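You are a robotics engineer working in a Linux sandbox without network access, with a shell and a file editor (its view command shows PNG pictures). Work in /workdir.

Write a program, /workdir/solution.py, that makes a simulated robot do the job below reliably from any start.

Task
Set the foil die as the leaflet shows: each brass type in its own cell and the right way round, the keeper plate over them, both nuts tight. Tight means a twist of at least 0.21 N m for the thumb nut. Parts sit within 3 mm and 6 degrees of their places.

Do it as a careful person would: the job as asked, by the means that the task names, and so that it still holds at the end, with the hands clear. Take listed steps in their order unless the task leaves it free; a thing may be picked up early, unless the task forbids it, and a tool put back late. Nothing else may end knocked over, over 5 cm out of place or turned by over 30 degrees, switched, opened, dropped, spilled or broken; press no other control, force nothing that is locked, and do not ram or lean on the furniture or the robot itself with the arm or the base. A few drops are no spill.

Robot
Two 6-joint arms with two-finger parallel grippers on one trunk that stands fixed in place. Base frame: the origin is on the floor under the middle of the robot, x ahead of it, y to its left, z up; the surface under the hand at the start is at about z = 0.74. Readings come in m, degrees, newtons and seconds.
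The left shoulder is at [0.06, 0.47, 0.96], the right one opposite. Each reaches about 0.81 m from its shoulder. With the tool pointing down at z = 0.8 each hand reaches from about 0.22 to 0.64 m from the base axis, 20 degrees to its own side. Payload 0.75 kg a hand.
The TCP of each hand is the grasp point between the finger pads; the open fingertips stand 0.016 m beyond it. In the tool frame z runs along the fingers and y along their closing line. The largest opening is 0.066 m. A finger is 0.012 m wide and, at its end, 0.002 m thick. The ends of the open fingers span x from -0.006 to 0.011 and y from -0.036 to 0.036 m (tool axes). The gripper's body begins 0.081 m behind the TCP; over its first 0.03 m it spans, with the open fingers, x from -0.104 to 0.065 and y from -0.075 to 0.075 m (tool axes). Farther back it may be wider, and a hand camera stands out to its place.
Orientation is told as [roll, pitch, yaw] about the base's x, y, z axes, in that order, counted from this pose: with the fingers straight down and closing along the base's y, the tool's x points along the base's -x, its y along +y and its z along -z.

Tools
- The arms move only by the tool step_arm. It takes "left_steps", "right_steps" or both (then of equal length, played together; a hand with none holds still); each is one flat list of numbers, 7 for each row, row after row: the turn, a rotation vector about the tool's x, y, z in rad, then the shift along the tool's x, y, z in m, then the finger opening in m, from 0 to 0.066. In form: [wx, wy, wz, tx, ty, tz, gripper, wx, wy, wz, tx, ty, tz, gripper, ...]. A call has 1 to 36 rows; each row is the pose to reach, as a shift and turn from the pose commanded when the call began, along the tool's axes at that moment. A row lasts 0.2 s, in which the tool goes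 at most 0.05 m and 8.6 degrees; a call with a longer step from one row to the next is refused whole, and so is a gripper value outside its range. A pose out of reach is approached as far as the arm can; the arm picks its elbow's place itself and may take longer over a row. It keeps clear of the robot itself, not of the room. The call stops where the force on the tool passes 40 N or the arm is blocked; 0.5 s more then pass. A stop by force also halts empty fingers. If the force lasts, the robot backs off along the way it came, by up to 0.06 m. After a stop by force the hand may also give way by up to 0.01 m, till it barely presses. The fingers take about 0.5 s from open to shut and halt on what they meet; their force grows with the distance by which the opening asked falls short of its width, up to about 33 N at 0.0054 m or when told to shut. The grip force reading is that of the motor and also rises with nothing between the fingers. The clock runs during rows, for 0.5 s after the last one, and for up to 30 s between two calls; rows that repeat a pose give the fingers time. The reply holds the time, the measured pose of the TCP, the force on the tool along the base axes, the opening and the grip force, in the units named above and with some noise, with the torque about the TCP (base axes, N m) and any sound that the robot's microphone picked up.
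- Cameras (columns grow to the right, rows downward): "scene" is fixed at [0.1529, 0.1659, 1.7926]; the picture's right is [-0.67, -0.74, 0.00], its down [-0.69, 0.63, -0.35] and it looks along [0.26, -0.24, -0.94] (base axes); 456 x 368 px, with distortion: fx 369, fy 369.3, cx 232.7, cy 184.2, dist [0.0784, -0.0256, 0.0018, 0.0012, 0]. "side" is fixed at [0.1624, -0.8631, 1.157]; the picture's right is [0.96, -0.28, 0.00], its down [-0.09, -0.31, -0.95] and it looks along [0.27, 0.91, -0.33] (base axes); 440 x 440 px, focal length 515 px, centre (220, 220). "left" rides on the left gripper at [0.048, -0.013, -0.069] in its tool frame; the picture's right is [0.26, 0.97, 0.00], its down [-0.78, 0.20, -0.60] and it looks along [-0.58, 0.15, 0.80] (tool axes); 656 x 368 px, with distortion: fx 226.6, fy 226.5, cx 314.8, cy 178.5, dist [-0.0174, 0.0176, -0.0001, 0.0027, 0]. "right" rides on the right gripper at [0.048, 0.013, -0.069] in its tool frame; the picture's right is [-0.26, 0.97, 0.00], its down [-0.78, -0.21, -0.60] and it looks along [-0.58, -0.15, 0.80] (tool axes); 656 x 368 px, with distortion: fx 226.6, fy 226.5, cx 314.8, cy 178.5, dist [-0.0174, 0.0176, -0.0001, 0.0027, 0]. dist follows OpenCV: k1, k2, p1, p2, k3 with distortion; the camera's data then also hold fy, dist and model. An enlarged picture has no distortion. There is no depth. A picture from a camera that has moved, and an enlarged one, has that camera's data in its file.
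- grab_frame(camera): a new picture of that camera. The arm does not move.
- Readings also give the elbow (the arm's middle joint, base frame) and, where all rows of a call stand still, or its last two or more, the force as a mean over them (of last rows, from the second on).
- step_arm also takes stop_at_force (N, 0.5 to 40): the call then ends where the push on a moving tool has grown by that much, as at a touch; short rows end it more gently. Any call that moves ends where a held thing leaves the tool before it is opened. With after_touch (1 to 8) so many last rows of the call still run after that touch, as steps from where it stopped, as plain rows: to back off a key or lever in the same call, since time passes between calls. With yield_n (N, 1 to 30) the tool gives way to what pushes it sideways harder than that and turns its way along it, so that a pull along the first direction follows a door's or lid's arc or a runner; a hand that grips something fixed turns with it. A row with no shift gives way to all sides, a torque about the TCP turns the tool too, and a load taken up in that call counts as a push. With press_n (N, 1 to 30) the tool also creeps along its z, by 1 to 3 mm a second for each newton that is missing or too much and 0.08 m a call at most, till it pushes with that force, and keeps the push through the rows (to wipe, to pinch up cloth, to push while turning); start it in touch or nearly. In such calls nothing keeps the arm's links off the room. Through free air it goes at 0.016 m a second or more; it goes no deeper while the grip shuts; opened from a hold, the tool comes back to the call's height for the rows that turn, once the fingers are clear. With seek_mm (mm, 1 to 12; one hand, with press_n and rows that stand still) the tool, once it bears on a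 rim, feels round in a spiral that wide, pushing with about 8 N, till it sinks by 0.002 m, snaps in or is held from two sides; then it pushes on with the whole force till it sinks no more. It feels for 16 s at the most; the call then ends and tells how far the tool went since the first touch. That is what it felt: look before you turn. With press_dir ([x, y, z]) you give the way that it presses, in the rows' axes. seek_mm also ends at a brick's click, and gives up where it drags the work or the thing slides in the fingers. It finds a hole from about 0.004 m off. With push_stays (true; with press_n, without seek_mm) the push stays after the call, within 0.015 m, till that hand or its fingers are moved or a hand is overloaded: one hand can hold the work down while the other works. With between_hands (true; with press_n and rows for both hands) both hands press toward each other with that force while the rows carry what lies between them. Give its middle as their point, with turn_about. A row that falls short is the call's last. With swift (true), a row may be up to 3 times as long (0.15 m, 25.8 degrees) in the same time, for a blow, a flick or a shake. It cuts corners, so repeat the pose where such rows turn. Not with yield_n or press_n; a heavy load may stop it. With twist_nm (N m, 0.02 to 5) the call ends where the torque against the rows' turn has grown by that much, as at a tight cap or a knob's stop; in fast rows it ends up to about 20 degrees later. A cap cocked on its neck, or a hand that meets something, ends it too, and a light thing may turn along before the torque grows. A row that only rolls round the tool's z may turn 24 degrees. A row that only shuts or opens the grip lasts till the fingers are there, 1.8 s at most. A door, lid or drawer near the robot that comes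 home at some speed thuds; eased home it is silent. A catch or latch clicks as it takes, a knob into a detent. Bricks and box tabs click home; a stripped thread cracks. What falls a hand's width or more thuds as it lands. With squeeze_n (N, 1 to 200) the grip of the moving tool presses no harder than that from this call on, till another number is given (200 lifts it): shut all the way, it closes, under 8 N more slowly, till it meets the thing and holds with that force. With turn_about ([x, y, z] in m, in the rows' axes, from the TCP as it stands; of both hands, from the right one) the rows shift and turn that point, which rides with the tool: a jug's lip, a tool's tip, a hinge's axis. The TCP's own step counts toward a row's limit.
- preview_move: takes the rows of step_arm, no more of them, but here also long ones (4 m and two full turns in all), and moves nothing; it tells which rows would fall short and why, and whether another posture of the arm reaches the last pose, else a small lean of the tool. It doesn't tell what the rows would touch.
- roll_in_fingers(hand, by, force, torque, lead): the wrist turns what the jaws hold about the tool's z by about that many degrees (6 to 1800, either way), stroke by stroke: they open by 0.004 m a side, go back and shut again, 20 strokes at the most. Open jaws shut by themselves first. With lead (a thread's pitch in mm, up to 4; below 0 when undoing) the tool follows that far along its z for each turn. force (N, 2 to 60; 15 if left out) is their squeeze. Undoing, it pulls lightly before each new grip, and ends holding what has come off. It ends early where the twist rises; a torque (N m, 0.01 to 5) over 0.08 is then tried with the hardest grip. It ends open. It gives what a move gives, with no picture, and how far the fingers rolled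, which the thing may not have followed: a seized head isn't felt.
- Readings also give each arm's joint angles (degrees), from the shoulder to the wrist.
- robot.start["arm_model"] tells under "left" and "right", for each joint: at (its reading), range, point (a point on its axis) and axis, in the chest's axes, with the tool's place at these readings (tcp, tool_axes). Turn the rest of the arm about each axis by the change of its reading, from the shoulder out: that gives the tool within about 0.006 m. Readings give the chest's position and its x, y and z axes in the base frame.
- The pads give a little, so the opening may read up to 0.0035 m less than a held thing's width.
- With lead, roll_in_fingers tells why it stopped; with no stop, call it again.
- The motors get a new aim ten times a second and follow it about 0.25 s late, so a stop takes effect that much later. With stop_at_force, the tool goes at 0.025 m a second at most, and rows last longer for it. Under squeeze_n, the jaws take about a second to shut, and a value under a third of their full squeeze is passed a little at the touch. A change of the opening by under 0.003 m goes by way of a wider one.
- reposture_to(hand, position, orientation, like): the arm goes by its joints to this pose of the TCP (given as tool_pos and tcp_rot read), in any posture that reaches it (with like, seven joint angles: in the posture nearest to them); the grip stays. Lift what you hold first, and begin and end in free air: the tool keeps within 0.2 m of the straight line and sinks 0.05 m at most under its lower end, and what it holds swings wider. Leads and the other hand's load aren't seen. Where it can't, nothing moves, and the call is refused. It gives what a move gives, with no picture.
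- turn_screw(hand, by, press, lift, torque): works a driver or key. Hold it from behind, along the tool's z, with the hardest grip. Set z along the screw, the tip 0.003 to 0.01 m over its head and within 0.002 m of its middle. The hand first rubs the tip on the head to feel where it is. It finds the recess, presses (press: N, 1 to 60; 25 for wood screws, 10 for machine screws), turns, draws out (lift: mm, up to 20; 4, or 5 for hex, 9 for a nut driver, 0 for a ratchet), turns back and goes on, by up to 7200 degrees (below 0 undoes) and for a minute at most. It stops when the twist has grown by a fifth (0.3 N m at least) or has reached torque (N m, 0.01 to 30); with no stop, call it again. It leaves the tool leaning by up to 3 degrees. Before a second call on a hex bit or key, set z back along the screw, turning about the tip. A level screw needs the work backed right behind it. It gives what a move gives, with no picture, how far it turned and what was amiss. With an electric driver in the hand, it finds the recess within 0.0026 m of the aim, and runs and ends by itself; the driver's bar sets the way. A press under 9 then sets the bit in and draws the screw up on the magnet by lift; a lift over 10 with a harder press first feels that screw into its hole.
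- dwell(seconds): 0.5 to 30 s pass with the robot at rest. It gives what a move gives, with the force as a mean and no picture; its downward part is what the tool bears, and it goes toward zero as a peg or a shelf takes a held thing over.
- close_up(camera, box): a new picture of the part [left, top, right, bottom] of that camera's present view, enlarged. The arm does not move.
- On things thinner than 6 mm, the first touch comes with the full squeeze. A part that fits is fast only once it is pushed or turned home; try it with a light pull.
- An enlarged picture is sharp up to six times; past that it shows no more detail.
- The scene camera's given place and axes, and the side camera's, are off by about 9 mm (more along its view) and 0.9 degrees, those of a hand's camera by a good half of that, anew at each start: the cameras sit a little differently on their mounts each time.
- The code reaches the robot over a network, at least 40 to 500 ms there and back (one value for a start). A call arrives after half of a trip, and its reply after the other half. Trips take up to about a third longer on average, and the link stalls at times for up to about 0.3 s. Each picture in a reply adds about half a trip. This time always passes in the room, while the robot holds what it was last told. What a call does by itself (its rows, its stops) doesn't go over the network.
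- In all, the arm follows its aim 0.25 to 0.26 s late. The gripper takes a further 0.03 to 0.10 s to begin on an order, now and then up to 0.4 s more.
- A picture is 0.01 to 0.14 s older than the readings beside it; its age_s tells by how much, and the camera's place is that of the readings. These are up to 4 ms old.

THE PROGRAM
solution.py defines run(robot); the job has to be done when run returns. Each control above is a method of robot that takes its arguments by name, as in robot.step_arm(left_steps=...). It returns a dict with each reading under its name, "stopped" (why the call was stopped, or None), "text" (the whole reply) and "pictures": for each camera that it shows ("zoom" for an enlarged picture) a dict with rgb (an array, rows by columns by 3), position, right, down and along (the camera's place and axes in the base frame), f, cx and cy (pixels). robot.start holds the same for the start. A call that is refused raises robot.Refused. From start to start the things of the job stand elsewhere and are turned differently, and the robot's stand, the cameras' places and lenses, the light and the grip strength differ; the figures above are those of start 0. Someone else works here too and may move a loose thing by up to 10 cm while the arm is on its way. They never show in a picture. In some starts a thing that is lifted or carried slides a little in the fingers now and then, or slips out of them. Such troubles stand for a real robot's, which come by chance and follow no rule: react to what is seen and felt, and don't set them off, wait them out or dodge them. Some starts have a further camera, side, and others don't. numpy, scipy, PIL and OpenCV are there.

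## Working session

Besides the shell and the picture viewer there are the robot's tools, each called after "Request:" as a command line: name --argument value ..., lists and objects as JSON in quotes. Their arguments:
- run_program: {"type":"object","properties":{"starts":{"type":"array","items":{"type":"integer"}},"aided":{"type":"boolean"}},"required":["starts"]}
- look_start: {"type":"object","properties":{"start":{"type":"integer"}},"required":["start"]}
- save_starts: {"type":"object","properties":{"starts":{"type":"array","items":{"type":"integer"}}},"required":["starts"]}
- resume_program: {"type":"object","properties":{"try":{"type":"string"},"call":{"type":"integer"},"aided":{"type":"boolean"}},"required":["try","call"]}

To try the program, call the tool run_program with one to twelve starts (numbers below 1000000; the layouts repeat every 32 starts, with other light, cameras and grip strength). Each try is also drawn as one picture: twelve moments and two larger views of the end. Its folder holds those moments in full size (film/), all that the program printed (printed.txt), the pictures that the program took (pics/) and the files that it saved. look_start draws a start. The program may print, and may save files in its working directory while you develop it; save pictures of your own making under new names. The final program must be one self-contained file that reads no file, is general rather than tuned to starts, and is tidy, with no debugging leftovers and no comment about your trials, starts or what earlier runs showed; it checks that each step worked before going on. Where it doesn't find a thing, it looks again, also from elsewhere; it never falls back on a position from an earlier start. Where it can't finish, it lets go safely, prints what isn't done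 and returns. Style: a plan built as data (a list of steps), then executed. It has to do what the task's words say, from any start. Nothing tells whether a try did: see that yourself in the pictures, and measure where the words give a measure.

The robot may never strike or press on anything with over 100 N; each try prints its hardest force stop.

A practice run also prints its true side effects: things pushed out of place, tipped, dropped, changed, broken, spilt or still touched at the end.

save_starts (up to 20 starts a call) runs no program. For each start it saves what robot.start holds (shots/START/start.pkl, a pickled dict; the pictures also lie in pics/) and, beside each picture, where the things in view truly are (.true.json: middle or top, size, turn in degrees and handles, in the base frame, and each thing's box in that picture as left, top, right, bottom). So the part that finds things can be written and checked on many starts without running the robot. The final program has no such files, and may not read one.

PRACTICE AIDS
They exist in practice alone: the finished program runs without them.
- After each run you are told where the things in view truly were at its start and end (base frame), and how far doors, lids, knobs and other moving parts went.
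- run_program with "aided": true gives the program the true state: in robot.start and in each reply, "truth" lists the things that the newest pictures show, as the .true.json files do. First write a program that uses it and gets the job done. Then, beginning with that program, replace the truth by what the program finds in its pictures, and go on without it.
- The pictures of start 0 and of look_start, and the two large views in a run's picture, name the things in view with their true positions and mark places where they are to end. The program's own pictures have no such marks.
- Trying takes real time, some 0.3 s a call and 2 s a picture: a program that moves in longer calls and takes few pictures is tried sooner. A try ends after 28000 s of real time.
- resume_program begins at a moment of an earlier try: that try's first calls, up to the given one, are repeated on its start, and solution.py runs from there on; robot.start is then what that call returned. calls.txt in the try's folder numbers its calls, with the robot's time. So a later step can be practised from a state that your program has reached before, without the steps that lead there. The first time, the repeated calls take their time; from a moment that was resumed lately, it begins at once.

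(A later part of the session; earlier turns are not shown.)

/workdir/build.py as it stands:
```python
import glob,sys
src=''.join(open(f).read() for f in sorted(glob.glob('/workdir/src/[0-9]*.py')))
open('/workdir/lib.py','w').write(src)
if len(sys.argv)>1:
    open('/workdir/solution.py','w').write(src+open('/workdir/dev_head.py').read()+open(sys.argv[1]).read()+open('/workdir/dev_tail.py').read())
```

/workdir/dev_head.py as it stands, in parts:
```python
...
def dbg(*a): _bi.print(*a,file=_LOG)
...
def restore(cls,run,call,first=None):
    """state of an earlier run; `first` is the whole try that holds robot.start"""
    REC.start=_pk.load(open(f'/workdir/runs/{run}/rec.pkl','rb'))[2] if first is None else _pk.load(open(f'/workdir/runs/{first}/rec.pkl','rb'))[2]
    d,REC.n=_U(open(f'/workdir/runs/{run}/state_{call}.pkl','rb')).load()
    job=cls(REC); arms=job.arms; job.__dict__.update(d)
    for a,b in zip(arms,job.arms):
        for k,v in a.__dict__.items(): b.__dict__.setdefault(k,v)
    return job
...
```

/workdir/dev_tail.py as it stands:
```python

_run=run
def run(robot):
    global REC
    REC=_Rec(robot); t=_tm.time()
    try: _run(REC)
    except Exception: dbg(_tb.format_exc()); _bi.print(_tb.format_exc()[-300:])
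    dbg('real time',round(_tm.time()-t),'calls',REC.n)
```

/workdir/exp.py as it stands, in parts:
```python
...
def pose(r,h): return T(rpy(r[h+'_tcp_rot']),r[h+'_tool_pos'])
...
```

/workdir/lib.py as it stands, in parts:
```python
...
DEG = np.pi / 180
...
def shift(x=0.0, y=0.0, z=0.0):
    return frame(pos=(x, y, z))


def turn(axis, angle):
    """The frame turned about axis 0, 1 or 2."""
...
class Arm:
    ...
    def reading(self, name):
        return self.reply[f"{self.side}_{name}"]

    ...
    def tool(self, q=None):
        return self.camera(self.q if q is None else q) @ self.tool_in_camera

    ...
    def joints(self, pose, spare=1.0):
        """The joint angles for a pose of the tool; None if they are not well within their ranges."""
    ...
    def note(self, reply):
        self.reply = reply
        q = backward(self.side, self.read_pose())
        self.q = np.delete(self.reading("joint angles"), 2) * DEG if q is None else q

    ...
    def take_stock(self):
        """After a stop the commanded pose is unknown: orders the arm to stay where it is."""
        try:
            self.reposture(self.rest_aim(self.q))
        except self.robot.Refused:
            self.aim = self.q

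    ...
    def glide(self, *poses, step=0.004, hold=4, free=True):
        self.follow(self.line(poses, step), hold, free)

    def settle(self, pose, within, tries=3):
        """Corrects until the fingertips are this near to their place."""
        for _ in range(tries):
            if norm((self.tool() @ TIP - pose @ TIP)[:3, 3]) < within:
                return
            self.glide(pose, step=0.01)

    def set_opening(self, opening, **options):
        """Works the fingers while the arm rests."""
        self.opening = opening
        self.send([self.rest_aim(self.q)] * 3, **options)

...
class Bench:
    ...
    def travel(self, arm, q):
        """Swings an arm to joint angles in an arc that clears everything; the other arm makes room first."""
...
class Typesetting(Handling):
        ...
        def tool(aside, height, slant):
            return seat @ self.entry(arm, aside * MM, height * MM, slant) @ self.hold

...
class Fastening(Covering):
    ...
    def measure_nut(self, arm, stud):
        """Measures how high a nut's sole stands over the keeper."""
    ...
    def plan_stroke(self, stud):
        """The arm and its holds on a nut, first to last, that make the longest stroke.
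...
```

```bash
cd /workdir && cat src/70_types.py
```

```text
# ---------------------------------------------------------------- gripping and passing on

FINGER_ROOM, PUSH = 0.014, 0.035


class Handling(Finding):
    def grip_cost(self, arm, grip, pose, obstacles):
        """How awkward it is for an arm to hold a part at this pose; infinite where it cannot."""
        tool = pose @ grip.hold
        lean = np.arctan2(-tool[2, 0], -tool[2, 2]) / DEG
        if abs(tool[2, 1]) > 0.25 or not -48 < lean < 53:
            return np.inf
        q = arm.joints(tool)
        if q is None or arm.joints(shift(z=HOVER) @ tool) is None:
            return np.inf
        hand = carry(tool, hand_points(grip.width + FINGER_ROOM))
        gap = min(obstacles.gap(hand), obstacles.gap(hand + 0.015 * UP))
        if gap < 0.002:
            return np.inf
        posture = 0.002 * max(0, 40 - q[2] / DEG) ** 2 + 0.1 * q[3] ** 2 + 0.02 * q[5] ** 2
        slant = 0.25 * ((lean - 10) / 40) ** 2 + 0.1 * (lean < -1) + 2 * abs(tool[2, 1])
        failed = sum(norm(other[:3, :3] - tool[:3, :3]) < 0.12 and norm(other[:2, 3] - tool[:2, 3]) < 0.015
                     for other in self.shunned)
        return posture + slant + 0.15 * (grip.width < 0.02) + 50 * max(0, 0.008 - gap) + failed

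    def easiest(self, arm, grip, part, pose, obstacles):
        """The least cost of a grip among the poses that are the same to this part, and that pose."""
        return min(((self.grip_cost(arm, grip, pose @ spin, obstacles), pose @ spin) for spin in part.spins),
                   key=lambda option: option[0])

    def free_spots(self, part):
        """Open places on the mat for putting a part down: one that both arms reach, and one near each."""
        obstacles = Obstacles(self.fixed[1:] + [(other.pose, other.boxes) for other in self.lying(part)])
        grid = np.array([(x, y, TABLE) for x in np.arange(0.26, 0.47, 0.02) for y in np.arange(-0.4, 0.41, 0.02)])
        crowding = np.array([6 * max(0, 0.06 - obstacles.gap(point[None] + 0.005 * UP)) for point in grid])
        return [grid[np.argmin(norm(grid[:, :2] - wish, axis=1) + crowding)]
                for wish in ((0.3, 0), (0.33, 0.18), (0.33, -0.18))]

    def route(self, part, final_cost=None):
        """The first move of the cheapest way to a part's place: arm, grip, and where to put it down (None: there).

        Without a final cost, the part is only to stand upright on a free spot.
        """
        options = list(itertools.product(self.arms, part.grips))
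        obstacles = self.obstacles(part)

        def costs(pose):
            return np.array([self.easiest(*option, part, pose, obstacles)[0] for option in options])

        first = costs(part.pose)
        last = np.array([final_cost(*option) if final_cost else np.inf for option in options])
        if (first + last).min() < 1.5:
            return *options[np.argmin(first + last)], None
        tilts = [np.eye(4)] + part.releases * (not part.upright())
        attitudes = part.attitudes(tilts, 360 if len(tilts) == 1 and part in self.nuts else 20)
        stops = [frame(pos=spot) @ attitude for spot in self.free_spots(part) for attitude in attitudes]
        at_stops = np.array([costs(stop) for stop in stops])
        onward = (1.5 + (at_stops + last).min(1) if final_cost else
                  np.array([tilt_of(stop) if tilt_of(stop) < 25 * DEG else np.inf for stop in stops]))
        for _ in range(3):
            onward = np.minimum(onward, 1.5 + (at_stops + (at_stops + onward[:, None]).min(0)).min(1))
        total = np.vstack([first + at_stops + onward[:, None], first + last])
        if np.isinf(total.min()):
            raise Trouble(f"no hand can bring the {part.name} to its place")
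        stop, option = np.unravel_index(total.argmin(), total.shape)
        if stop == len(stops):
            return *options[option], None
        return *options[option], self.easiest(*options[option], part, stops[stop], obstacles)[1]

    def refind(self, arm, part):
        """Measures a part's pose from the hand above it: by its top if that shows well, else by its shape."""
        for room in (0.012, 0.04) * part.upright():
            view = self.look_at(arm, part, room)
            score, fit = part.read(view, part.pose, room)
            dbg('refind', part.name, round(score, 2), mmdeg(inv(part.pose) @ fit.pose))
            keep('refind ' + part.name, view, fit.pose)
            if score > part.sure:
                part.pose = fit.pose
                return
        for room in (0.006, 0.02) * bool(part.bodies):
            view, place = self.look_at(arm, part, 2 * room), part.footing(part.pose)
            attitudes = [turn(2, yaw * DEG) @ frame(pos=-place) @ part.pose for yaw in range(-9, 10, 3)]
            score, pose = match_part([view], part, place, attitudes, room, place[2:], self.lookalikes(part))
            dbg('reshape', part.name, round(score, 2), mmdeg(inv(part.pose) @ pose))
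            keep('reshape ' + part.name, view, pose)
            if score > (CLEAR if part.stands() else FAINT / 2):
                part.pose = pose
                return
        part.lose()
        raise Trouble(f"the {part.name} is not where it was")

    def check_grip(self, arm, part, grip):
        if abs(arm.reading("opening") - (grip.width - 0.0015)) > 0.003:
            raise Trouble(f"the {part.name} is not in the {arm.side} hand")

    def grasp(self, arm, part, grip):
        """Shuts the fingers on a part; False if from close by it turns out to need another grip."""
        _, part.pose = self.easiest(arm, grip, part, part.pose, self.obstacles(part))
        arm.opening = grip.width + FINGER_ROOM
        self.travel(arm, arm.joints(shift(z=HOVER) @ part.pose @ grip.hold))
        self.refind(arm, part)
        pose = part.pose @ grip.hold
        if np.isinf(self.grip_cost(arm, grip, part.pose, self.obstacles(part))):
            dbg('needs another grip')
            self.shunned.append(pose)
            return False
        arm.glide(shift(z=0.025) @ pose, pose, step=0.006)
        arm.settle(pose, 0.0015, 2)
        dbg('at grip', mmdeg(inv(part.pose) @ arm.tool() @ inv(grip.hold)))
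        if norm((arm.tool() @ TIP - pose @ TIP)[:3, 3]) > 0.006:
            raise Trouble(f"the fingers do not get round the {part.name}")
        arm.set_opening(0)
        dbg('gripped', arm.reading("opening"), arm.reading("grip_force"))
        self.check_grip(arm, part, grip)
        self.load, self.grip, self.hold, self.origin = part, grip, inv(part.pose) @ arm.tool(), part.pose
        return True

    def load_pose(self, arm):
        return arm.tool() @ inv(self.hold)

    def lift(self, arm):
        arm.weight = self.load.weight
        arm.glide(shift(z=HOVER) @ arm.tool(), step=0.005 if arm.weight else 0.008, hold=2)
        self.check_grip(arm, self.load, self.grip)

    def measure_hold(self, arm):
        """Measures how a part that was picked up standing sits in the fingers."""
        part = self.load
        self.check_grip(arm, part, self.grip)
        part.pose = self.load_pose(arm)
        view = self.look_at(arm, part, 0.004)
        score, fit = part.read(view, part.pose, 0.005, held=True)
        dbg('hold', part.name, round(score, 2), fit.count, round(fit.share, 2), mmdeg(inv(part.pose) @ fit.pose), arm.reading("opening"))
        keep('hold ' + part.name, view, fit.pose)
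        if fit.share > 0.4:
            self.hold = inv(fit.pose) @ arm.tool()

    def let_go(self, arm):
        """Opens the fingers and draws the hand up."""
        self.load.pose = self.load_pose(arm)
        arm.set_opening(max(self.grip.width, arm.reading("opening")) + 0.008)
        self.load, arm.weight = None, 0
        arm.glide(shift(z=0.015) @ arm.tool(), shift(z=0.04) @ arm.tool(), step=0.007, hold=2)

    def put_down(self, arm, pose, measure):
        part = self.load
        self.travel(arm, arm.joints(shift(z=HOVER) @ pose @ self.hold, 0))
        if measure:
            self.measure_hold(arm)
        arm.glide(shift(z=0.006) @ pose @ self.hold, step=0.008, hold=0)
        arm.glide(shift(z=-0.002 if measure else -0.004) @ pose @ self.hold, step=0.003, free=False)
        dbg('put', mmdeg(inv(pose) @ self.load_pose(arm)))
        self.let_go(arm)
        part.pose = frame(pose[:3, :3], (*part.pose[:2, 3], pose[2, 3]))

    def best_grip_cost(self, part, pose):
        obstacles = self.obstacles(part)
        return min(self.easiest(arm, grip, part, pose, obstacles)[0] for arm in self.arms for grip in part.grips)

    def nudge(self, part):
        """Pushes a part out into the open with the shut fingertips."""
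        obstacles, itself = self.obstacles(part), Obstacles([(part.pose, part.boxes)])
        foot, points, options = part.footing(part.pose), carry(part.pose, part.points), []
        for heading in np.arange(0, 360, 15) * DEG:
            way = turn(2, heading)[:3, 0]
            stages = np.outer(np.linspace(0, PUSH, 5), way)
            clear = [obstacles.gap(points + stage + 0.002 * UP) for stage in stages]
            goal = self.best_grip_cost(part, frame(pos=stages[-1]) @ part.pose)
            if min(clear) < min(clear[0], 0) - 0.001:
                continue
            for arm, lean, roll, back in itertools.product(self.arms, (0, 15, 30), range(0, 360, 30), (0.005, 0.009, 0.014)):
                tip = foot + 0.006 * UP + (((points - foot) @ way).min() - back) * way
                tool = frame(pos=tip) @ leaning(arm.heading(tip), lean * DEG, roll * DEG) @ inv(TIP)
                hand = carry(tool, hand_points(0))
                if all(arm.joints(frame(pos=to) @ tool) is not None for to in (HOVER * UP, stages[0], stages[-1])):
                    gap = min(itself.gap(hand), *(obstacles.gap(hand + stage) for stage in (0.015 * UP, *stages)))
                    options.append((min(goal, 3) - 1000 * min(gap, 0.003) + 10 * back + lean / 100, gap, arm, tool, (PUSH + back) * way))
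        _, gap, arm, tool, push = min(options, key=lambda option: option[0], default=(0, 0, None, None, None))
        dbg('NUDGE', part.name, gap, push)
        if gap < 0.0005:
            raise Trouble(f"the fingers find no room by the {part.name}")
        arm.opening = 0
        self.travel(arm, arm.joints(shift(z=HOVER) @ tool))
        arm.glide(shift(z=0.02) @ tool, tool)
        arm.glide(frame(pos=push) @ tool, step=0.003, free=False)
        arm.glide(frame(pos=0.9 * push) @ tool, frame(pos=0.9 * push + HOVER * UP) @ tool, step=0.006, hold=2)
        part.pose = frame(pos=0.85 * push) @ part.pose
        self.inspect(part)

    def make_room(self, part):
        """Frees a part that no grip reaches: takes away a loose neighbour, or else pushes the part itself."""
        def distance(other):
            return norm((other.pose - part.pose)[:2, 3])

        for other in sorted(self.lying(part), key=distance):
            if (other is not self.keeper and not other.done and distance(other) < 0.06
                    and np.isfinite(self.best_grip_cost(other, other.pose))):
                return self.bring(other)
        self.nudge(part)

    def bring(self, part, final_cost=None):
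        """Stands a part up and passes it on until a hand holds it with a grip that serves, and gives that arm.

        Without a final cost, the part is left standing on a free spot.
        """
        if part.pose is None:
            self.hunt(part)
        elif part in self.nuts:
            self.inspect(part)
        for _ in range(10):
            if np.isinf(self.best_grip_cost(part, part.pose)):
                self.make_room(part)
                continue
            stood = part.stands()
            arm, grip, stop = self.route(part, final_cost if stood else None)
            dbg('MOVE', part.name, arm.side, 'lean', round(grip.lean / DEG), grip.width, part.pose[:3, 3], round(tilt_of(part.pose) / DEG), None if stop is None else (stop[:2, 3], round(yaw_of(stop) / DEG), round(tilt_of(stop) / DEG)))
            if not self.grasp(arm, part, grip):
                continue
            self.lift(arm)
            if stop is None:
                return arm
            self.put_down(arm, stop, measure=stood)
            if not stood:
                self.inspect(part)
            if not final_cost and part.stands():
                return None
        raise Trouble(f"the {part.name} does not come to its place")


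# ---------------------------------------------------------------- setting the types

class Typesetting(Handling):
    def seat(self, cell):
        return self.die @ shift(*CELLS[cell], -CELL_DEPTH)

    def entry(self, arm, aside, height, slant):
        """A type's pose over its seat, slanting so that its corner toward the robot and the arm's side is lowest."""
        sign = SIGN[arm.side]
        return (shift(-aside, sign * aside, CELL_DEPTH + height) @ turn(0, -sign * slant * 7 * DEG)
                @ turn(1, -slant * 4 * DEG))

    def setting_cost(self, cell, obstacles, arm, grip):
        """Types go in held by their ends, with the hand's camera on the arm's own side."""
        sign, side = SIGN[arm.side], grip.hold[1, 0]
        if not 0 <= grip.lean < 36 * DEG or abs(side) < 0.5 or (side * sign < 0 and SETTING[cell] not in EITHER_WAY_ROUND):
            return np.inf
        neighbour = carry(self.seat(cell), (0, sign * CELL_PITCH, 0))
        crowded = any(part.done and norm(part.pose[:3, 3] - neighbour) < 0.005 for part in self.types)
        pose = self.seat(cell) @ shift(z=0.003) @ turn(2, np.pi * (side * sign < 0))
        return self.grip_cost(arm, grip, pose, obstacles) + crowded * (max(0, grip.lean / DEG - 12) / 8) ** 2

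    def measure_die(self, arm):
        """The die's pose as this arm sees it from where it is now."""
        view = arm.look(carry(self.die, DIE_CORNERS), 0)
        for part in self.lying(self.keeper) + [self.load]:
            view.hide(carry(part.pose, part.points))
        fit = Fit([view], self.die, die_model, spread(1, 1, 0.25, 0.25), (6, 4, 3, 2))
        dbg('die', fit.count, round(fit.share, 2), mmdeg(inv(self.die) @ fit.pose))
        keep('die', view, fit.pose)
        return fit.pose if fit.share > 0.4 else self.die

    def insert(self, arm, cell, aside):
        """Dips the type's lowest corner into the cell, slides it to the walls, and rights it as it sinks.

        Gives the seat as this arm sees it, or None if the type stays on the rim.
        """
        self.travel(arm, arm.joints(self.seat(cell) @ self.entry(arm, 0, 0.034, 1) @ self.hold, 0))
        self.measure_hold(arm)
        seat = self.measure_die(arm) @ inv(self.die) @ self.seat(cell)

        def tool(aside, height, slant):
            return seat @ self.entry(arm, aside * MM, height * MM, slant) @ self.hold

        def height():
            return (inv(seat) @ self.load_pose(arm))[2, 3]

        arm.glide(tool(aside, 22, 1), tool(aside, 5, 1), step=0.005, hold=3)
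        dbg('entry', mmdeg(inv(seat) @ self.load_pose(arm)))
        if height() > CELL_DEPTH + 0.013:
            raise Trouble(f"something is in the way of the {self.load.name}")
        arm.settle(tool(aside, 5, 1), 0.0013)
        arm.glide(tool(aside, -1.5, 1), step=0.002, free=False)
        dbg('down ', mmdeg(inv(seat) @ self.load_pose(arm)), arm.reading("contact_force"))
        arm.glide(tool(1.6, -4, 1), step=0.001, free=False)
        dbg('slide', mmdeg(inv(seat) @ self.load_pose(arm)), arm.reading("contact_force"))
        arm.glide(tool(0.6, -7, 0.4), tool(0, -9, 0), step=0.002, free=False)
        dbg('home ', mmdeg(inv(seat) @ self.load_pose(arm)), arm.reading("contact_force"))
        if height() < 0.004:
            return seat
        arm.glide(tool(0, 30, 0), step=0.005)
        return None

    def set_type(self, cell):
        part = self.types[cell]
        if part.done:
            return
        arm = self.bring(part, functools.partial(self.setting_cost, cell, Obstacles(self.fixed)))
        if self.hold[1, 0] * SIGN[arm.side] < 0:
            self.hold = turn(2, np.pi) @ self.hold
        for aside in (-1.2, -2, -0.6, -2.6):
            seat = self.insert(arm, cell, aside)
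            if seat is not None:
                break
        else:
            raise Trouble(f"the {part.name} does not go into its cell")
        self.let_go(arm)
        part.pose = seat
        view = self.look_at(arm, part, 0.006)
        score, _, fit = read_type(view, seat, 0.005, (part.name,), (0,), spread(2, 3, 3, 2))
        dbg('seated', part.name, round(score, 2), fit.count, round(fit.share, 2), mmdeg(inv(seat) @ fit.pose))
        keep('seated ' + part.name, view, fit.pose)
        if score < 0.85 or not alike(seat, fit.pose, 0.003, 4 * DEG):
            raise Trouble(f"the {part.name} does not sit in its cell")
        part.pose, part.done = self.seat(cell), True

    def check_types(self):
        """Sets what is not set, and reads the whole die: each glyph must show at its place from every side."""
        for cell in range(len(CELLS)):
            self.set_type(cell)
        faces = [self.seat(cell) @ shift(z=FACE) for cell in range(len(CELLS))]
        right, wrong = np.zeros(len(faces)), np.zeros(len(faces))
        for view in self.views_round([face[:3, 3] for face in faces], 0.02, (0.2, 0.26)):
            keep('check', view)
            matches = [match_turned(view, "red", face, (0.016, 0.013), 0.0003, glyph_template(glyph, 0.0003), (-0.03, 0, 0.03))[0]
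                       for glyph, face in zip(SETTING, faces)]
            offsets = np.array([(pose - face)[:2, 3] for (_, pose), face in zip(matches, faces)])
            shown = np.array([view.sees(view.pixels(carry(face, box_corners((-0.01, -0.008, 0), (0.01, 0.008, 0))))).all() for face in faces])
            good = (np.array([score for score, _ in matches]) > 0.7) & (norm(offsets - np.median(offsets, 0), axis=1) < 0.0022)
            dbg('check', np.array([score for score, _ in matches]), shown * 1, norm(offsets - np.median(offsets, 0), axis=1) * 1000, np.median(offsets, 0) * 1000)
            right, wrong = right + (shown & good), wrong + (shown & ~good)
        amiss = list(itertools.compress(self.types, wrong > right))
        for part in amiss:
            part.lose()
        if amiss:
            raise Trouble("out of place: " + ", ".join(part.name for part in amiss))
```

```bash
cd /workdir && cat src/80_keeper.py; cat ed.py
```

```text
# ---------------------------------------------------------------- the keeper

# Where to aim, in mm, try after try, when something is to go over a stud.
SEARCH = [(0, 0), (-2, 0), (0, 2), (0, -2), (2, 0), (-2.5, 2.5), (-2.5, -2.5), (2.5, 2.5), (2.5, -2.5), (-4, 0)]
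# How far from the shoulder the wrist may be for gripping the keeper, and for lifting it.
GRIP_REACH, LIFT_REACH = 0.58, 0.567


class Covering(Typesetting):
    def keeper_seat(self):
        return self.die @ shift(z=KEEPER_THICKNESS)

    def inspect_keeper(self):
        """Measures from three sides how the keeper lies."""
        keeper = self.keeper
        if keeper.pose is None:
            self.find_keeper()
        views = self.views_round(carry(keeper.pose, keeper.points), 0.015, (0.2, 0.26, 0.32))
        if views:
            pose, shares = fit_keeper([self.mask_types(view) for view in views], keeper.pose)
            dbg('inspect keeper', np.array(shares), mmdeg(inv(self.keeper_seat()) @ pose))
            for view in views: keep('inspect keeper', view, pose)
            if np.mean(shares) > 0.3:
                keeper.pose = pose
                return
        keeper.lose()
        raise Trouble("the keeper is not where it was")

    def pull(self, arm, grip, pose, reach, least=0.0):
        """The shortest slide of the keeper, back and toward the arm, that brings the wrist within this reach."""
        pulls = [(-back, aside * SIGN[arm.side], 0) for back in np.arange(0, 0.05, 0.002) for aside in np.arange(0, 0.13, 0.002)]

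        def awkward(pull):
            slid = frame(pos=self.die[:3, :3] @ pull) @ pose
            gap = carry(inv(self.die) @ slid, self.keeper.points)[:, 0].min() - DIE_HALF[0]
            return (8 * max(0, arm.stretch(slid @ grip.hold) - reach) + 20 * max(0, 0.007 - gap)
                    + norm(pull) + 8 * max(0, least - norm(pull)))

        return self.die[:3, :3] @ min(pulls, key=awkward)

    def clear_keeper_way(self, arm):
        """Moves aside the nuts that the keeper could meet as it slides toward this arm."""
        keeper = self.keeper
        pull = self.pull(arm, keeper.grips[-2], keeper.pose, LIFT_REACH - 0.015)
        way = Obstacles([(frame(pos=pull * part) @ keeper.pose, keeper.boxes) for part in (0, 0.5, 1)])
        for nut in self.nuts:
            if norm(pull) and nut.pose is not None and way.gap(carry(nut.pose, nut.points)) < 0.012:
                self.bring(nut)

    def draw_keeper(self, arm, depth):
        """Hooks the shut fingers into the short window and slides the keeper toward the arm, clear of the die."""
        keeper, sign = self.keeper, SIGN[arm.side]

        def tool(x, y, z):
            tip = carry(keeper.pose, (x, y * sign, z))
            return frame(pos=tip) @ leaning(arm.heading(tip), lean) @ inv(TIP)

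        for lean in np.arange(0, 46, 3) * DEG:
            if arm.joints(tool(-0.026, 0, -depth), 1.6) is not None and arm.joints(tool(-0.026, 0, 0.05), 1.6) is not None:
                break
        arm.opening = 0.04
        self.travel(arm, arm.joints(tool(-0.026, 0.02, 0.05), 0))
        self.refind(arm, keeper)
        pull = self.pull(arm, keeper.grips[-2], keeper.pose, GRIP_REACH, least=0.012) @ keeper.pose[:3, :3]
        back, aside = np.clip((-pull[0], sign * pull[1]), 0, 0.045)
        y = min(0.042, 0.043 * aside / max(back, 0.001))
        dbg('draw lean', lean / DEG, 'pull', back, aside, y)
        arm.opening = 0
        arm.glide(tool(-0.027, 0.8 * y, 0.02), tool(-0.027, 0.8 * y, -depth))
        dbg('hooked', mmdeg(inv(keeper.pose) @ arm.tool() @ TIP), arm.reading("contact_force"))
        arm.glide(tool(-0.034, y, -depth - 0.001), tool(-0.035 - back, y + aside, -depth - 0.002), step=0.003, free=False)
        dbg('drawn', mmdeg(inv(keeper.pose) @ arm.tool() @ TIP), arm.reading("contact_force"))
        arm.glide(*(tool(-0.03 - back, 0.9 * y + aside, z) for z in (0, 0.05)), step=0.006, hold=2)
        keeper.pose = keeper.pose @ shift(-back, sign * aside)
        self.inspect_keeper()

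    def keeper_cost(self, arm, grip):
        obstacles, poses = self.obstacles(self.keeper), (self.keeper.pose, shift(z=0.01) @ self.keeper_seat())
        return sum(self.grip_cost(arm, grip, pose, obstacles)
                   + weight * max(0, arm.stretch(pose @ grip.hold) - LIFT_REACH + 0.007)
                   for pose, weight in zip(poses, (20, 60)))

    def grasp_keeper(self):
        """Grips the keeper by the ends of its handle, after drawing it into reach if need be; gives the arm."""
        for depth in (0.006, 0.006, 0.006, 0.003, 0.007, 0.003):
            arm, grip = min(itertools.product(self.arms, self.keeper.grips), key=lambda option: self.keeper_cost(*option))
            dbg('KEEPER', arm.side, 'lean', round(grip.lean / DEG), self.keeper_cost(arm, grip))
            if np.isinf(self.keeper_cost(arm, grip)):
                arm, grip = self.nearer_arm(self.keeper.pose[:3, 3]), None
            self.clear_keeper_way(arm)
            if grip is None:
                self.draw_keeper(arm, depth)
            elif self.grasp(arm, self.keeper, grip):
                return arm
        raise Trouble("the keeper does not come into reach")

    def lift_keeper(self, arm):
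        """A stretched arm cannot bear the keeper, so it slides it nearer on its rack until a trial lift works."""
        arm.weight = self.keeper.weight
        for reach in (LIFT_REACH, LIFT_REACH - 0.015, LIFT_REACH - 0.03):
            if arm.stretch(self.origin @ self.hold) > reach:
                squared = frame(turn(2, yaw_of(self.die) - yaw_of(self.origin))[:3, :3] @ self.origin[:3, :3], self.origin[:3, 3])
                self.origin = frame(pos=self.pull(arm, self.grip, squared, reach)) @ squared
                arm.glide(self.origin @ self.hold, step=0.003, free=False)
                dbg('slid', mmdeg(inv(self.origin) @ self.load_pose(arm)), mmdeg(inv(self.keeper_seat()) @ self.origin), arm.reading("contact_force"))
            low = arm.tool()[2, 3]
            arm.glide(shift(z=0.015) @ self.origin @ self.hold, step=0.004, free=False)
            dbg('trial lift', round(arm.stretch(self.origin @ self.hold), 3), (arm.tool()[2, 3] - low) * 1000)
            if arm.tool()[2, 3] - low > 0.006:
                return self.lift(arm)
            arm.glide(self.origin @ self.hold, step=0.004, free=False)
        raise Trouble("the keeper does not rise")

    def slip_over_studs(self, arm, aim):
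        """Feels one hole onto its stud, swings the other over the second stud, and lowers; False if it hangs."""
        sign = SIGN[arm.side]
        stud = self.keeper_seat() @ shift(0, sign * STUDS[0][1], STUD_HEIGHT)
        start = stud @ shift((aim[0] - 0.6) * MM, sign * (aim[1] + 0.4) * MM)

        def tool(z, slant=0.0, swing=0.0, x=0.0, y=0.0):
            return (start @ flat(x * MM, y * MM, z * MM, sign * swing * DEG) @ turn(0, -sign * slant * DEG)
                    @ shift(y=-sign * STUDS[0][1]) @ self.hold)

        def sunk():
            """How far each hole lies below the studs' tops."""
            holes = carry(inv(stud) @ self.load_pose(arm), [(0, sign * y, 0) for _, y in STUDS])
            dbg('  holes', holes[0] * 1000, holes[1] * 1000 + (0, sign * 242, 0))
            return -holes[:, 2]

        arm.glide(tool(4, 2.5))
        arm.settle(tool(4, 2.5), 0.001, 2)
        circle = [tool(-4.5, 2.5, x=2.5 * np.cos(a), y=2.5 * np.sin(a)) for a in np.arange(9) * np.pi / 4]
        arm.glide(tool(-4.5, 2.5), *circle, tool(-5.5, 2.5), step=0.003, free=False)
        if sunk()[0] > 0.002:
            start = stud
            for swing in (1, -1.4):
                arm.glide(tool(-5, 1, -1.2 * swing), tool(-6, 0, -1.2 * swing), tool(-7, 0, 2 * swing),
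                          tool(-8, 0, -3 * swing), tool(-9), step=0.0012, free=False)
                arm.glide(tool(-12), step=0.002, free=False)
                if sunk().min() > 0.007:
                    return True
                arm.glide(tool(-4, 2.5), step=0.002, free=False)
        arm.glide(tool(14), step=0.003, free=False)
        return False

    def put_keeper_on(self, arm):
        seat = self.keeper_seat()
        arm.glide(shift(z=STUD_HEIGHT + 0.02) @ seat @ self.hold, step=0.012)
        for aim in SEARCH:
            self.measure_hold(arm)
            if self.slip_over_studs(arm, aim):
                break
        else:
            raise Trouble("the keeper does not go over the studs")
        obstacles, hand = self.obstacles(), hand_points(self.grip.width + 0.008)
        drop = next((z for z in np.arange(1, 8) * MM if obstacles.gap(carry(shift(z=z) @ seat @ self.hold, hand)) > 0.002), 0.008)
        arm.glide(shift(z=drop) @ seat @ self.hold, step=0.002, free=False)
        dbg('release', drop, mmdeg(inv(seat) @ self.load_pose(arm)))
        self.let_go(arm)
        self.keeper.pose = seat

    def lay_keeper(self):
        for _ in range(4):
            self.inspect_keeper()
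            if alike(self.keeper.pose, self.keeper_seat(), 0.003, 1.5 * DEG):
                self.keeper.pose, self.keeper.done = self.keeper_seat(), True
                return
            arm = self.grasp_keeper()
            self.lift_keeper(arm)
            self.put_keeper_on(arm)
        raise Trouble("the keeper does not lie flat on the die")


def sub(f,a,b):
    s=open('/workdir/src/'+f).read(); assert s.count(a)==1,(f,a,s.count(a)); open('/workdir/src/'+f,'w').write(s.replace(a,b))
def between(f,a,b,new):
    s=open('/workdir/src/'+f).read(); assert s.count(a)==1,(f,a,s.count(a)); i=s.index(a); j=s.index(b,i) if b else len(s)
    open('/workdir/src/'+f,'w').write(s[:i]+new+s[j:])
```

```bash
cd /workdir && ls runs | tail -15; ls runs/033_start102 | head -30; cat runs/034*/log.txt | cut -c1-250 | head -80
```

```text
031_start45
031_start46
032_start100
032_start101
032_start98
032_start99
033_start102
033_start103
033_start104
033_start105
033_start106
033_start107
033_start98
033_start99
034_start102
calls.txt
film
film.png
log.txt
notes.pkl
pics
printed.txt
rec.pkl
solution.py
state_0.pkl
state_152.pkl
state_181.pkl
state_212.pkl
state_230.pkl
state_24.pkl
state_247.pkl
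state_278.pkl
state_295.pkl
state_326.pkl
state_347.pkl
state_365.pkl
state_374.pkl
state_4.pkl
state_435.pkl
state_47.pkl
state_472.pkl
state_502.pkl
state_508.pkl
state_550.pkl
state_573.pkl
  nut 0.85 38 0.53 [-0.88 -0.27  2.71]
1 0 0.04 0.03 0.0267 -0.9 [{'name': 'thumb nut', 'centre': [0.475, 0.071, 0.772], 'size': [0.028, 0.028, 0.02], 'yaw': 90.0, 'tilt': 0, 'foot_top_z': [0.762, 0.782]}, {'name': 'thumb nut', 'centre': [0.475, -0.171, 0.772], 'size': [0.028, 0.028, 0.02
1 2 -0.06 -0.01 0.0265 -2.5 [None, None]
1 4 -0.1 -0.06 0.0265 -4.1 [None, None]
1 6 -0.21 -0.13 0.0265 -5.8 [None, None]
1 8 -0.19 -0.12 0.0265 -8.0 [None, None]
1 10 -0.29 -0.22 0.0265 -9.6 [None, None]
1 12 -0.32 -0.2 0.0265 -11.6 [None, None]
1 14 -0.27 -0.13 0.0265 -14.0 [None, None]
1 16 -0.28 -0.21 0.0265 -15.8 [None, None]
1 18 -0.2 -0.14 0.0265 -18.0 [None, None]
1 20 -0.15 -0.1 0.0265 -19.5 [None, None]
1 22 -0.18 -0.1 0.0265 -21.5 [None, None]
1 24 -0.07 -0.05 0.0265 -24.0 [None, None]
1 22 0.08 0.0 0.0265 -23.0 [None, None]
1 20 0.14 0.11 0.0265 -20.9 [None, None]
1 18 0.14 0.14 0.0265 -19.2 [None, None]
1 16 0.14 0.08 0.0265 -17.3 [None, None]
1 14 0.2 0.13 0.0265 -15.4 [None, None]
1 12 0.26 0.18 0.0265 -13.6 [None, None]
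1 10 0.25 0.15 0.0265 -11.5 [None, None]
1 8 0.25 0.16 0.0265 -9.5 [None, None]
1 6 0.26 0.19 0.0265 -7.5 [None, None]
1 4 0.31 0.23 0.0265 -5.8 [None, None]
1 2 0.27 0.21 0.0267 -3.9 [None, None]
1 0 0.19 0.16 0.0267 -1.6 [{'name': 'thumb nut', 'centre': [0.475, 0.071, 0.772], 'size': [0.028, 0.028, 0.02], 'yaw': 90.0, 'tilt': 0, 'foot_top_z': [0.762, 0.782]}, {'name': 'thumb nut', 'centre': [0.475, -0.171, 0.772], 'size': [0.028, 0.028, 0.02
1 -2 0.18 0.15 0.0269 0.4 [None, None]
1 -4 0.17 0.16 0.0269 2.8 [None, None]
1 -6 0.22 0.18 0.0269 4.5 [None, None]
1 -8 0.13 0.08 0.0269 6.5 [None, None]
1 -10 0.1 0.12 0.0269 8.9 [None, None]
1 -12 0.2 0.14 0.0269 10.8 [None, None]
1 -14 0.01 0.01 0.0269 12.8 [None, None]
1 -16 0.07 -0.0 0.0267 14.9 [None, None]
1 -18 -0.02 -0.01 0.0267 17.2 [None, None]
1 -20 0.15 0.07 0.0265 18.7 [None, None]
1 -22 0.05 0.06 0.0265 20.6 [None, None]
1 -24 0.22 0.19 0.0265 22.2 [None, None]
1 -26 0.24 0.19 0.0265 23.8 [None, None]
1 -28 0.33 0.25 0.0265 25.9 [None, None]
1 -30 0.28 0.28 0.0265 27.8 [None, None]
1 -32 0.17 0.16 0.0267 30.2 [None, None]
1 -34 0.28 0.2 0.0269 32.3 [None, None]
1 -36 0.23 0.22 0.0269 34.0 [None, None]
1 -38 0.2 0.19 0.0269 36.1 [None, None]
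1 -40 0.2 0.15 0.0269 38.3 [None, None]
  nut 0.89 50 0.69 [-0.57  0.83  2.15]
0 0 0.01 -0.02 0.0265 -1.4 [{'name': 'thumb nut', 'centre': [0.475, 0.071, 0.772], 'size': [0.028, 0.028, 0.02], 'yaw': 90.0, 'tilt': 0, 'foot_top_z': [0.762, 0.782]}, {'name': 'thumb nut', 'centre': [0.475, -0.171, 0.772], 'size': [0.028, 0.028, 0.0
0 2 -0.24 -0.13 0.0265 -0.2 [None, None]
0 4 -0.18 -0.07 0.0265 2.1 [None, None]
0 6 -0.15 -0.05 0.0265 4.2 [None, None]
0 8 -0.15 -0.11 0.0265 6.3 [None, None]
0 10 -0.11 -0.1 0.0265 8.2 [None, None]
0 12 -0.15 -0.07 0.0265 10.1 [None, None]
0 14 -0.08 -0.07 0.0265 12.5 [None, None]
0 16 -0.09 -0.1 0.0265 14.2 [None, None]
0 18 -0.04 -0.04 0.0265 16.4 [None, None]
0 20 -0.03 -0.11 0.0265 18.3 [None, None]
0 22 -0.05 -0.06 0.0265 20.4 [None, None]
0 24 -0.06 -0.13 0.0265 22.2 [None, None]
real time 264 calls 1013
```

```bash
cd /workdir && for s in 99 102 104 105 106 107; do echo == $s; grep -n -E "tighten|twist|stroke|STROKES" runs/033_start$s/log.txt | awk '/twist/ && $4+0>0.13 || /== call|STROKES/' | cut -c1-170 | head -24; done
```

```text
== 99
318:== call 505 ('tighten the left nut', 0) t 1229.0 real 902
319:STROKES left 0 126 -210
359:    twist 27 0.17 [ 0.7  0.3  0.1 -0.   0.2 -0.9] 0.0267 32.9
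360:    twist 28 0.17 [ 0.5  0.3  0.2  0.2  0.  -0.8] 0.0267 33.2
361:    twist 29 0.19 [-0.1  0.3  0.4  0.3  0.1 -0.7] 0.0267 32.7
362:    twist 30 0.23 [-0.   0.1  0.3 -0.  -0.2 -0.7] 0.0261 33.5
363:    twist 31 0.25 [ 0.2  0.2  0.4  0.2  0.2 -1.2] 0.0261 33.2
364:    twist 32 0.36 [ 0.2  0.   0.3  0.2  0.1 -1.7] 0.0264 33.4
365:    twist 33 0.48 [ 0.5 -0.3 -0.   0.2 -0.1 -2. ] 0.0264 32.8
368:== call 596 ('tighten the right nut', 0) t 1501.3 real 1169
369:STROKES right 0 210 -126
410:    twist 30 0.27 [ 0.7  0.5 -0.1  0.  -0.1 -0.9] 0.0261 32.9
411:    twist 31 0.44 [ 0.6  0.5 -0.1  0.1  0.3 -1.5] 0.0261 33.2
414:== call 686 ("check the left nut's twist", 0) t 1776.6 real 1422
416:== call 686 ("check the left nut's twist", 1) t 1776.6 real 1423
430:== call 698 ("check the left nut's twist", 2) t 1792.0 real 1441
443:== call 706 ("check the left nut's twist", 3) t 1792.0 real 1449
455:== call 714 ("check the left nut's twist", 4) t 1792.0 real 1456
467:== call 722 ("check the left nut's twist", 5) t 1792.0 real 1463
481:== call 731 ("check the left nut's twist", 6) t 1792.0 real 1470
== 102
361:== call 594 ('tighten the left nut', 0) t 1529.6 real 1237
362:STROKES left 0 126 -210
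407:    twist 33 0.24 [ 1.  -0.2  0.1  0.2  0.1 -0.7] 0.0265 21.8
408:    twist 34 0.38 [ 0.5 -0.1 -0.1 -0.   0.1 -1.2] 0.0265 21.8
409:    twist 35 0.21 [ 0.3 -0.1  0.1  0.2 -0.1 -1. ] 0.0269 21.9
412:== call 687 ('tighten the right nut', 0) t 1806.6 real 1520
413:STROKES right 0 204 -132
458:    twist 33 0.28 [ 0.2 -0.1 -1.   0.1  0.1 -1.1] 0.0269 21.8
459:    twist 34 0.16 [-0.2 -0.1 -0.9  0.2  0.1 -1. ] 0.0269 22.2
460:    twist 35 0.15 [-0.6 -0.6 -0.6  0.1 -0.  -0.5] 0.0269 22.0
462:    twist 39 0.19 [-1.2 -0.4 -0.7 -0.  -0.1 -1. ] 0.0269 21.6
463:    twist 40 0.16 [-0.9 -0.5 -0.5  0.1  0.1 -0.5] 0.0269 22.5
465:    twist 44 0.17 [-0.4 -0.3 -0.1  0.2  0.1 -0.6] 0.0269 22.0
467:    twist 48 0.32 [ 0.7 -0.3 -0.2  0.4  0.2 -1. ] 0.0267 21.5
468:    twist 49 0.16 [ 0.4 -0.3 -0.2  0.2 -0.2 -0.9] 0.0269 22.0
469:    twist 50 0.15 [ 0.7 -0.4 -0.2  0.2 -0.  -0.7] 0.0269 22.4
471:    twist 54 0.22 [ 0.6  0.2 -0.5 -0.  -0.1 -1.4] 0.0269 22.1
476:    twist 3 0.2 [ 1.5  0.5 -1.5 -0.   0.1 -1.3] 0.0267 21.4
477:    twist 4 0.15 [ 1.3  0.6 -0.8 -0.   0.2 -0.7] 0.0269 22.5
478:    twist 5 0.17 [ 0.9  0.7 -0.8  0.2 -0.  -0.4] 0.0269 22.1
480:    twist 9 0.16 [ 1.7  0.8 -0.1 -0.2  0.  -0.7] 0.0269 21.8
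481:    twist 10 0.14 [ 1.5  0.8  0.2 -0.1  0.1 -0.3] 0.0269 22.3
483:    twist 14 0.18 [ 1.5  0.4 -0.1 -0.3  0.3 -0.8] 0.0269 22.2
484:    twist 15 0.16 [-0.1  0.4  0.1 -0.3 -0.1 -0.6] 0.0269 22.3
== 104
374:== call 590 ('tighten the left nut', 0) t 1614.2 real 1228
375:STROKES left 0 126 -210
416:    twist 33 0.41 [ 0.4 -0.2  0.4  0.1 -0.  -1.7] 0.0262 33.2
419:== call 676 ('tighten the right nut', 0) t 1904.6 real 1512
420:STROKES right 0 204 -132
460:    twist 33 0.24 [-0.   0.1 -0.2  0.  -0.  -1. ] 0.0262 32.8
461:    twist 34 0.32 [-0.1  0.1 -0.4  0.2 -0.2 -1. ] 0.0262 32.7
462:    twist 35 0.45 [ 0.2 -0.2 -0.2 -0.1 -0.  -1.2] 0.0262 33.1
465:== call 765 ("check the left nut's twist", 0) t 2205.2 real 1816
467:== call 765 ("check the left nut's twist", 1) t 2205.2 real 1817
476:== call 774 ("check the left nut's twist", 2) t 2221.8 real 1835
487:== call 780 ("check the left nut's twist", 3) t 2221.8 real 1844
497:== call 786 ("check the left nut's twist", 4) t 2221.8 real 1852
509:== call 794 ("check the left nut's twist", 5) t 2221.8 real 1862
520:== call 801 ("check the left nut's twist", 6) t 2221.8 real 1870
== 105
297:== call 511 ('tighten the left nut', 0) t 1371.4 real 1036
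298:STROKES left 0 126 -210
338:    twist 34 0.2 [-0.6 -0.1  0.3 -0.2 -0.1 -0.3] 0.0263 32.6
339:    twist 35 0.28 [-0.4  0.1  0.3  0.  -0.1 -1.2] 0.0263 33.0
340:    twist 36 0.41 [-0.4  0.2  0.3 -0.  -0.1 -1.6] 0.0263 32.7
343:== call 606 ('tighten the right nut', 0) t 1666.9 real 1331
344:STROKES right 0 210 -126
387:    twist 31 0.27 [ 0.2  0.2  0.1  0.2  0.  -1.3] 0.0263 33.5
388:    twist 32 0.37 [ 0.2  0.2  0.1  0.1 -0.  -1.8] 0.0263 32.8
389:    twist 33 0.42 [ 0.4  0.2  0.1  0.1 -0.  -1.9] 0.0263 32.9
392:== call 697 ("check the left nut's twist", 0) t 1954.2 real 1615
394:== call 697 ("check the left nut's twist", 1) t 1954.2 real 1616
396:== call 703 ("check the left nut's twist", 2) t 1969.7 real 1630
398:== call 705 ("check the left nut's twist", 3) t 1969.7 real 1633
400:== call 707 ("check the left nut's twist", 4) t 1969.7 real 1636
402:== call 709 ("check the left nut's twist", 5) t 1969.7 real 1639
404:== call 711 ("check the left nut's twist", 6) t 1969.7 real 1642
== 106
281:== call 474 ('tighten the left nut', 0) t 1231.3 real 922
282:STROKES left 0 120 -216
331:    twist 31 0.23 [ 1.8  0.2 -0.2  0.2  0.4 -0.9] 0.0261 30.6
332:    twist 32 0.27 [ 1.3  0.1  0.6  0.2  0.1 -1.3] 0.0264 31.0
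333:    twist 33 0.47 [ 1.2 -0.   0.2  0.1  0.2 -1.7] 0.0264 30.7
336:== call 574 ('tighten the right nut', 0) t 1523.0 real 1216
337:STROKES right 0 210 -126
366:    twist 30 0.24 [-0.4 -0.2 -1.4  0.2 -0.1 -1. ] 0.0261 31.0
367:    twist 31 0.38 [-0.7 -0.1 -1.4  0.2 -0.2 -1.4] 0.0261 31.0
370:== call 653 ("check the left nut's twist", 0) t 1794.2 real 1465
372:== call 653 ("check the left nut's twist", 1) t 1794.2 real 1466
374:== call 659 ("check the left nut's twist", 2) t 1809.5 real 1479
376:== call 661 ("check the left nut's twist", 3) t 1809.5 real 1482
378:== call 663 ("check the left nut's twist", 4) t 1809.5 real 1485
380:== call 665 ("check the left nut's twist", 5) t 1809.5 real 1488
382:== call 667 ("check the left nut's twist", 6) t 1809.5 real 1491
== 107
314:== call 515 ('tighten the left nut', 0) t 1365.9 real 1063
315:STROKES left 0 126 -210
356:    twist 36 0.29 [-0.7 -0.2  0.5  0.  -0.4 -1. ] 0.0262 33.3
357:    twist 37 0.4 [-0.3 -0.1  0.3  0.   0.2 -1. ] 0.0262 33.2
360:== call 608 ('tighten the right nut', 0) t 1655.4 real 1353
361:STROKES right 0 204 -132
396:    twist 30 0.18 [ 0.1  0.3 -0.8  0.1  0.1 -1.1] 0.0262 32.8
397:    twist 31 0.35 [ 0.2  0.2 -0.7  0.1  0.1 -1.4] 0.0262 32.6
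398:    twist 32 0.31 [-0.2  0.1 -0.7  0.1 -0.  -1.4] 0.0262 33.1
399:    twist 33 0.3 [-0.3  0.1 -0.7  0.2 -0.1 -1.5] 0.0267 32.7
400:    twist 34 0.26 [-0.3  0.1 -0.7 -0.1  0.1 -0.9] 0.0268 32.8
401:    twist 35 0.21 [-0.1  0.1 -0.7  0.2 -0.  -0.8] 0.0267 33.2
404:== call 695 ("check the left nut's twist", 0) t 1938.5 real 1633
406:== call 695 ("check the left nut's twist", 1) t 1938.5 real 1634
408:== call 701 ("check the left nut's twist", 2) t 1954.1 real 1646
411:== call 704 ("check the left nut's twist", 3) t 1954.1 real 1649
414:== call 707 ("check the left nut's twist", 4) t 1954.1 real 1653
417:== call 710 ("check the left nut's twist", 5) t 1954.1 real 1656
421:== call 713 ("check the left nut's twist", 6) t 1954.1 real 1659
```

```bash
cd /workdir && cat > e18.py <<'EOF'
def run(robot):
    job=restore(Job,'033_start102',825)
    stud=0
    nut=job.nuts[stud]; above=shift(z=.035)
    arm,stroke=job.plan_stroke(stud)
    arm.opening=.039
    job.travel(arm,arm.joints(above@nut.pose@stroke[20],0))
    job.measure_nut(arm,stud)
    mid=nut.pose@stroke[20]
    arm.glide(mid); arm.settle(mid,.002,2); arm.set_opening(0)
    def yaw():
        c=robot.close_up(camera=arm.side,box=[200,100,450,300])
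        return [(t['yaw']) for t in c.get('truth',[]) if t['name']=='thumb nut' and t['centre'][1]>0]
    def at(a,hold=2):
        arm.glide(nut.pose@turn(2,a*DEG)@stroke[20],step=.015,hold=hold,free=False)
        tw=-np.dot(arm.reading("torque"),arm.tool()[:3,2])
        dbg(a,round(tw,2),arm.reading('opening'),round(arm.q[5]/DEG,1),yaw())
    for a in list(range(0,37,3))+list(range(33,-91,-3)): at(a)
    dbg('regrip deeper')
    for dz in (-.004,):
        arm.set_opening(.039); arm.glide(shift(z=dz)@nut.pose@stroke[20]); arm.set_opening(0)
        for a in range(-6,-67,-6):
            arm.glide(shift(z=dz)@nut.pose@turn(2,a*DEG)@stroke[20],step=.015,hold=2,free=False)
            dbg(a,round(-np.dot(arm.reading("torque"),arm.tool()[:3,2]),2),arm.reading('opening'),yaw())
    arm.set_opening(.039); arm.glide(mid); arm.settle(mid,.002,2)
    r=robot.roll_in_fingers(hand=arm.side,by=90,force=60,torque=.35,lead=1.25)
    dbg(r['text'][:600]); dbg(yaw())
    arm.note(r); arm.take_stock()
    arm.set_opening(.039); arm.glide(shift(z=.04)@arm.tool())
EOF
python3 build.py e18.py
```

```text
(no output)
```

Request:
resume_program --try "033_start102" --call 825 --aided true

```text
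start 102: the program ran to its end; ended at 2317 s after 153 calls; force stops 0; side effects: none; picture: runs/035_start102/film.png
truly, at the start (base frame, m): letter b type middle [0.49, -0.258, 0.754], turned 140.0 degrees; letter r type middle [0.562, 0.12, 0.754], turned -100.0 degrees; letter i type middle [0.608, 0.241, 0.754], turned -110.0 degrees; letter m type middle [0.381, -0.354, 0.754], turned 121.0 degrees; letter c type middle [0.462, 0.162, 0.754], turned -52.0 degrees; letter a type middle [0.465, -0.366, 0.754], turned -78.0 degrees; letter s type middle [0.409, 0.194, 0.754], turned -42.0 degrees; letter k type middle [0.302, -0.174, 0.754], turned 13.0 degrees; diamond type middle [0.36, 0.242, 0.754], turned -35.0 degrees; letter n type middle [0.613, -0.229, 0.754], turned -72.0 degrees; letter o type middle [0.472, 0.236, 0.754], turned -93.0 degrees; figure eight type middle [0.419, -0.289, 0.754], turned -94.0 degrees; diamond type middle [0.57, 0.184, 0.754], turned -99.0 degrees; keeper plate middle [0.648, -0.06, 0.761], turned -93.0 degrees; thumb nut middle [0.691, 0.194, 0.75], turned -160.0 degrees; thumb nut middle [0.583, -0.372, 0.75], turned -54.0 degrees
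truly, at the end (base frame, m): letter b type middle [0.506, -0.12, 0.764], turned -90.0 degrees; letter r type middle [0.506, -0.101, 0.764], turned -90.0 degrees; letter i type middle [0.506, -0.08, 0.764], turned -90.0 degrees; letter m type middle [0.506, -0.061, 0.764], turned -90.0 degrees; letter c type middle [0.506, -0.04, 0.764], turned -91.0 degrees; letter a type middle [0.506, -0.021, 0.764], turned -90.0 degrees; letter s type middle [0.506, 0.0, 0.764], turned -91.0 degrees; letter k type middle [0.506, 0.02, 0.764], turned -90.0 degrees; diamond type middle [0.444, -0.09, 0.764], turned -90.0 degrees; letter n type middle [0.444, -0.07, 0.764], turned -90.0 degrees; letter o type middle [0.444, -0.05, 0.764], turned 90.0 degrees; figure eight type middle [0.444, -0.03, 0.764], turned -90.0 degrees; diamond type middle [0.444, -0.01, 0.764], turned -90.0 degrees; keeper plate middle [0.476, -0.049, 0.765], turned -90.0 degrees; thumb nut middle [0.475, 0.071, 0.772], turned 85.0 degrees; thumb nut middle [0.475, -0.171, 0.772], turned -64.0 degrees
```

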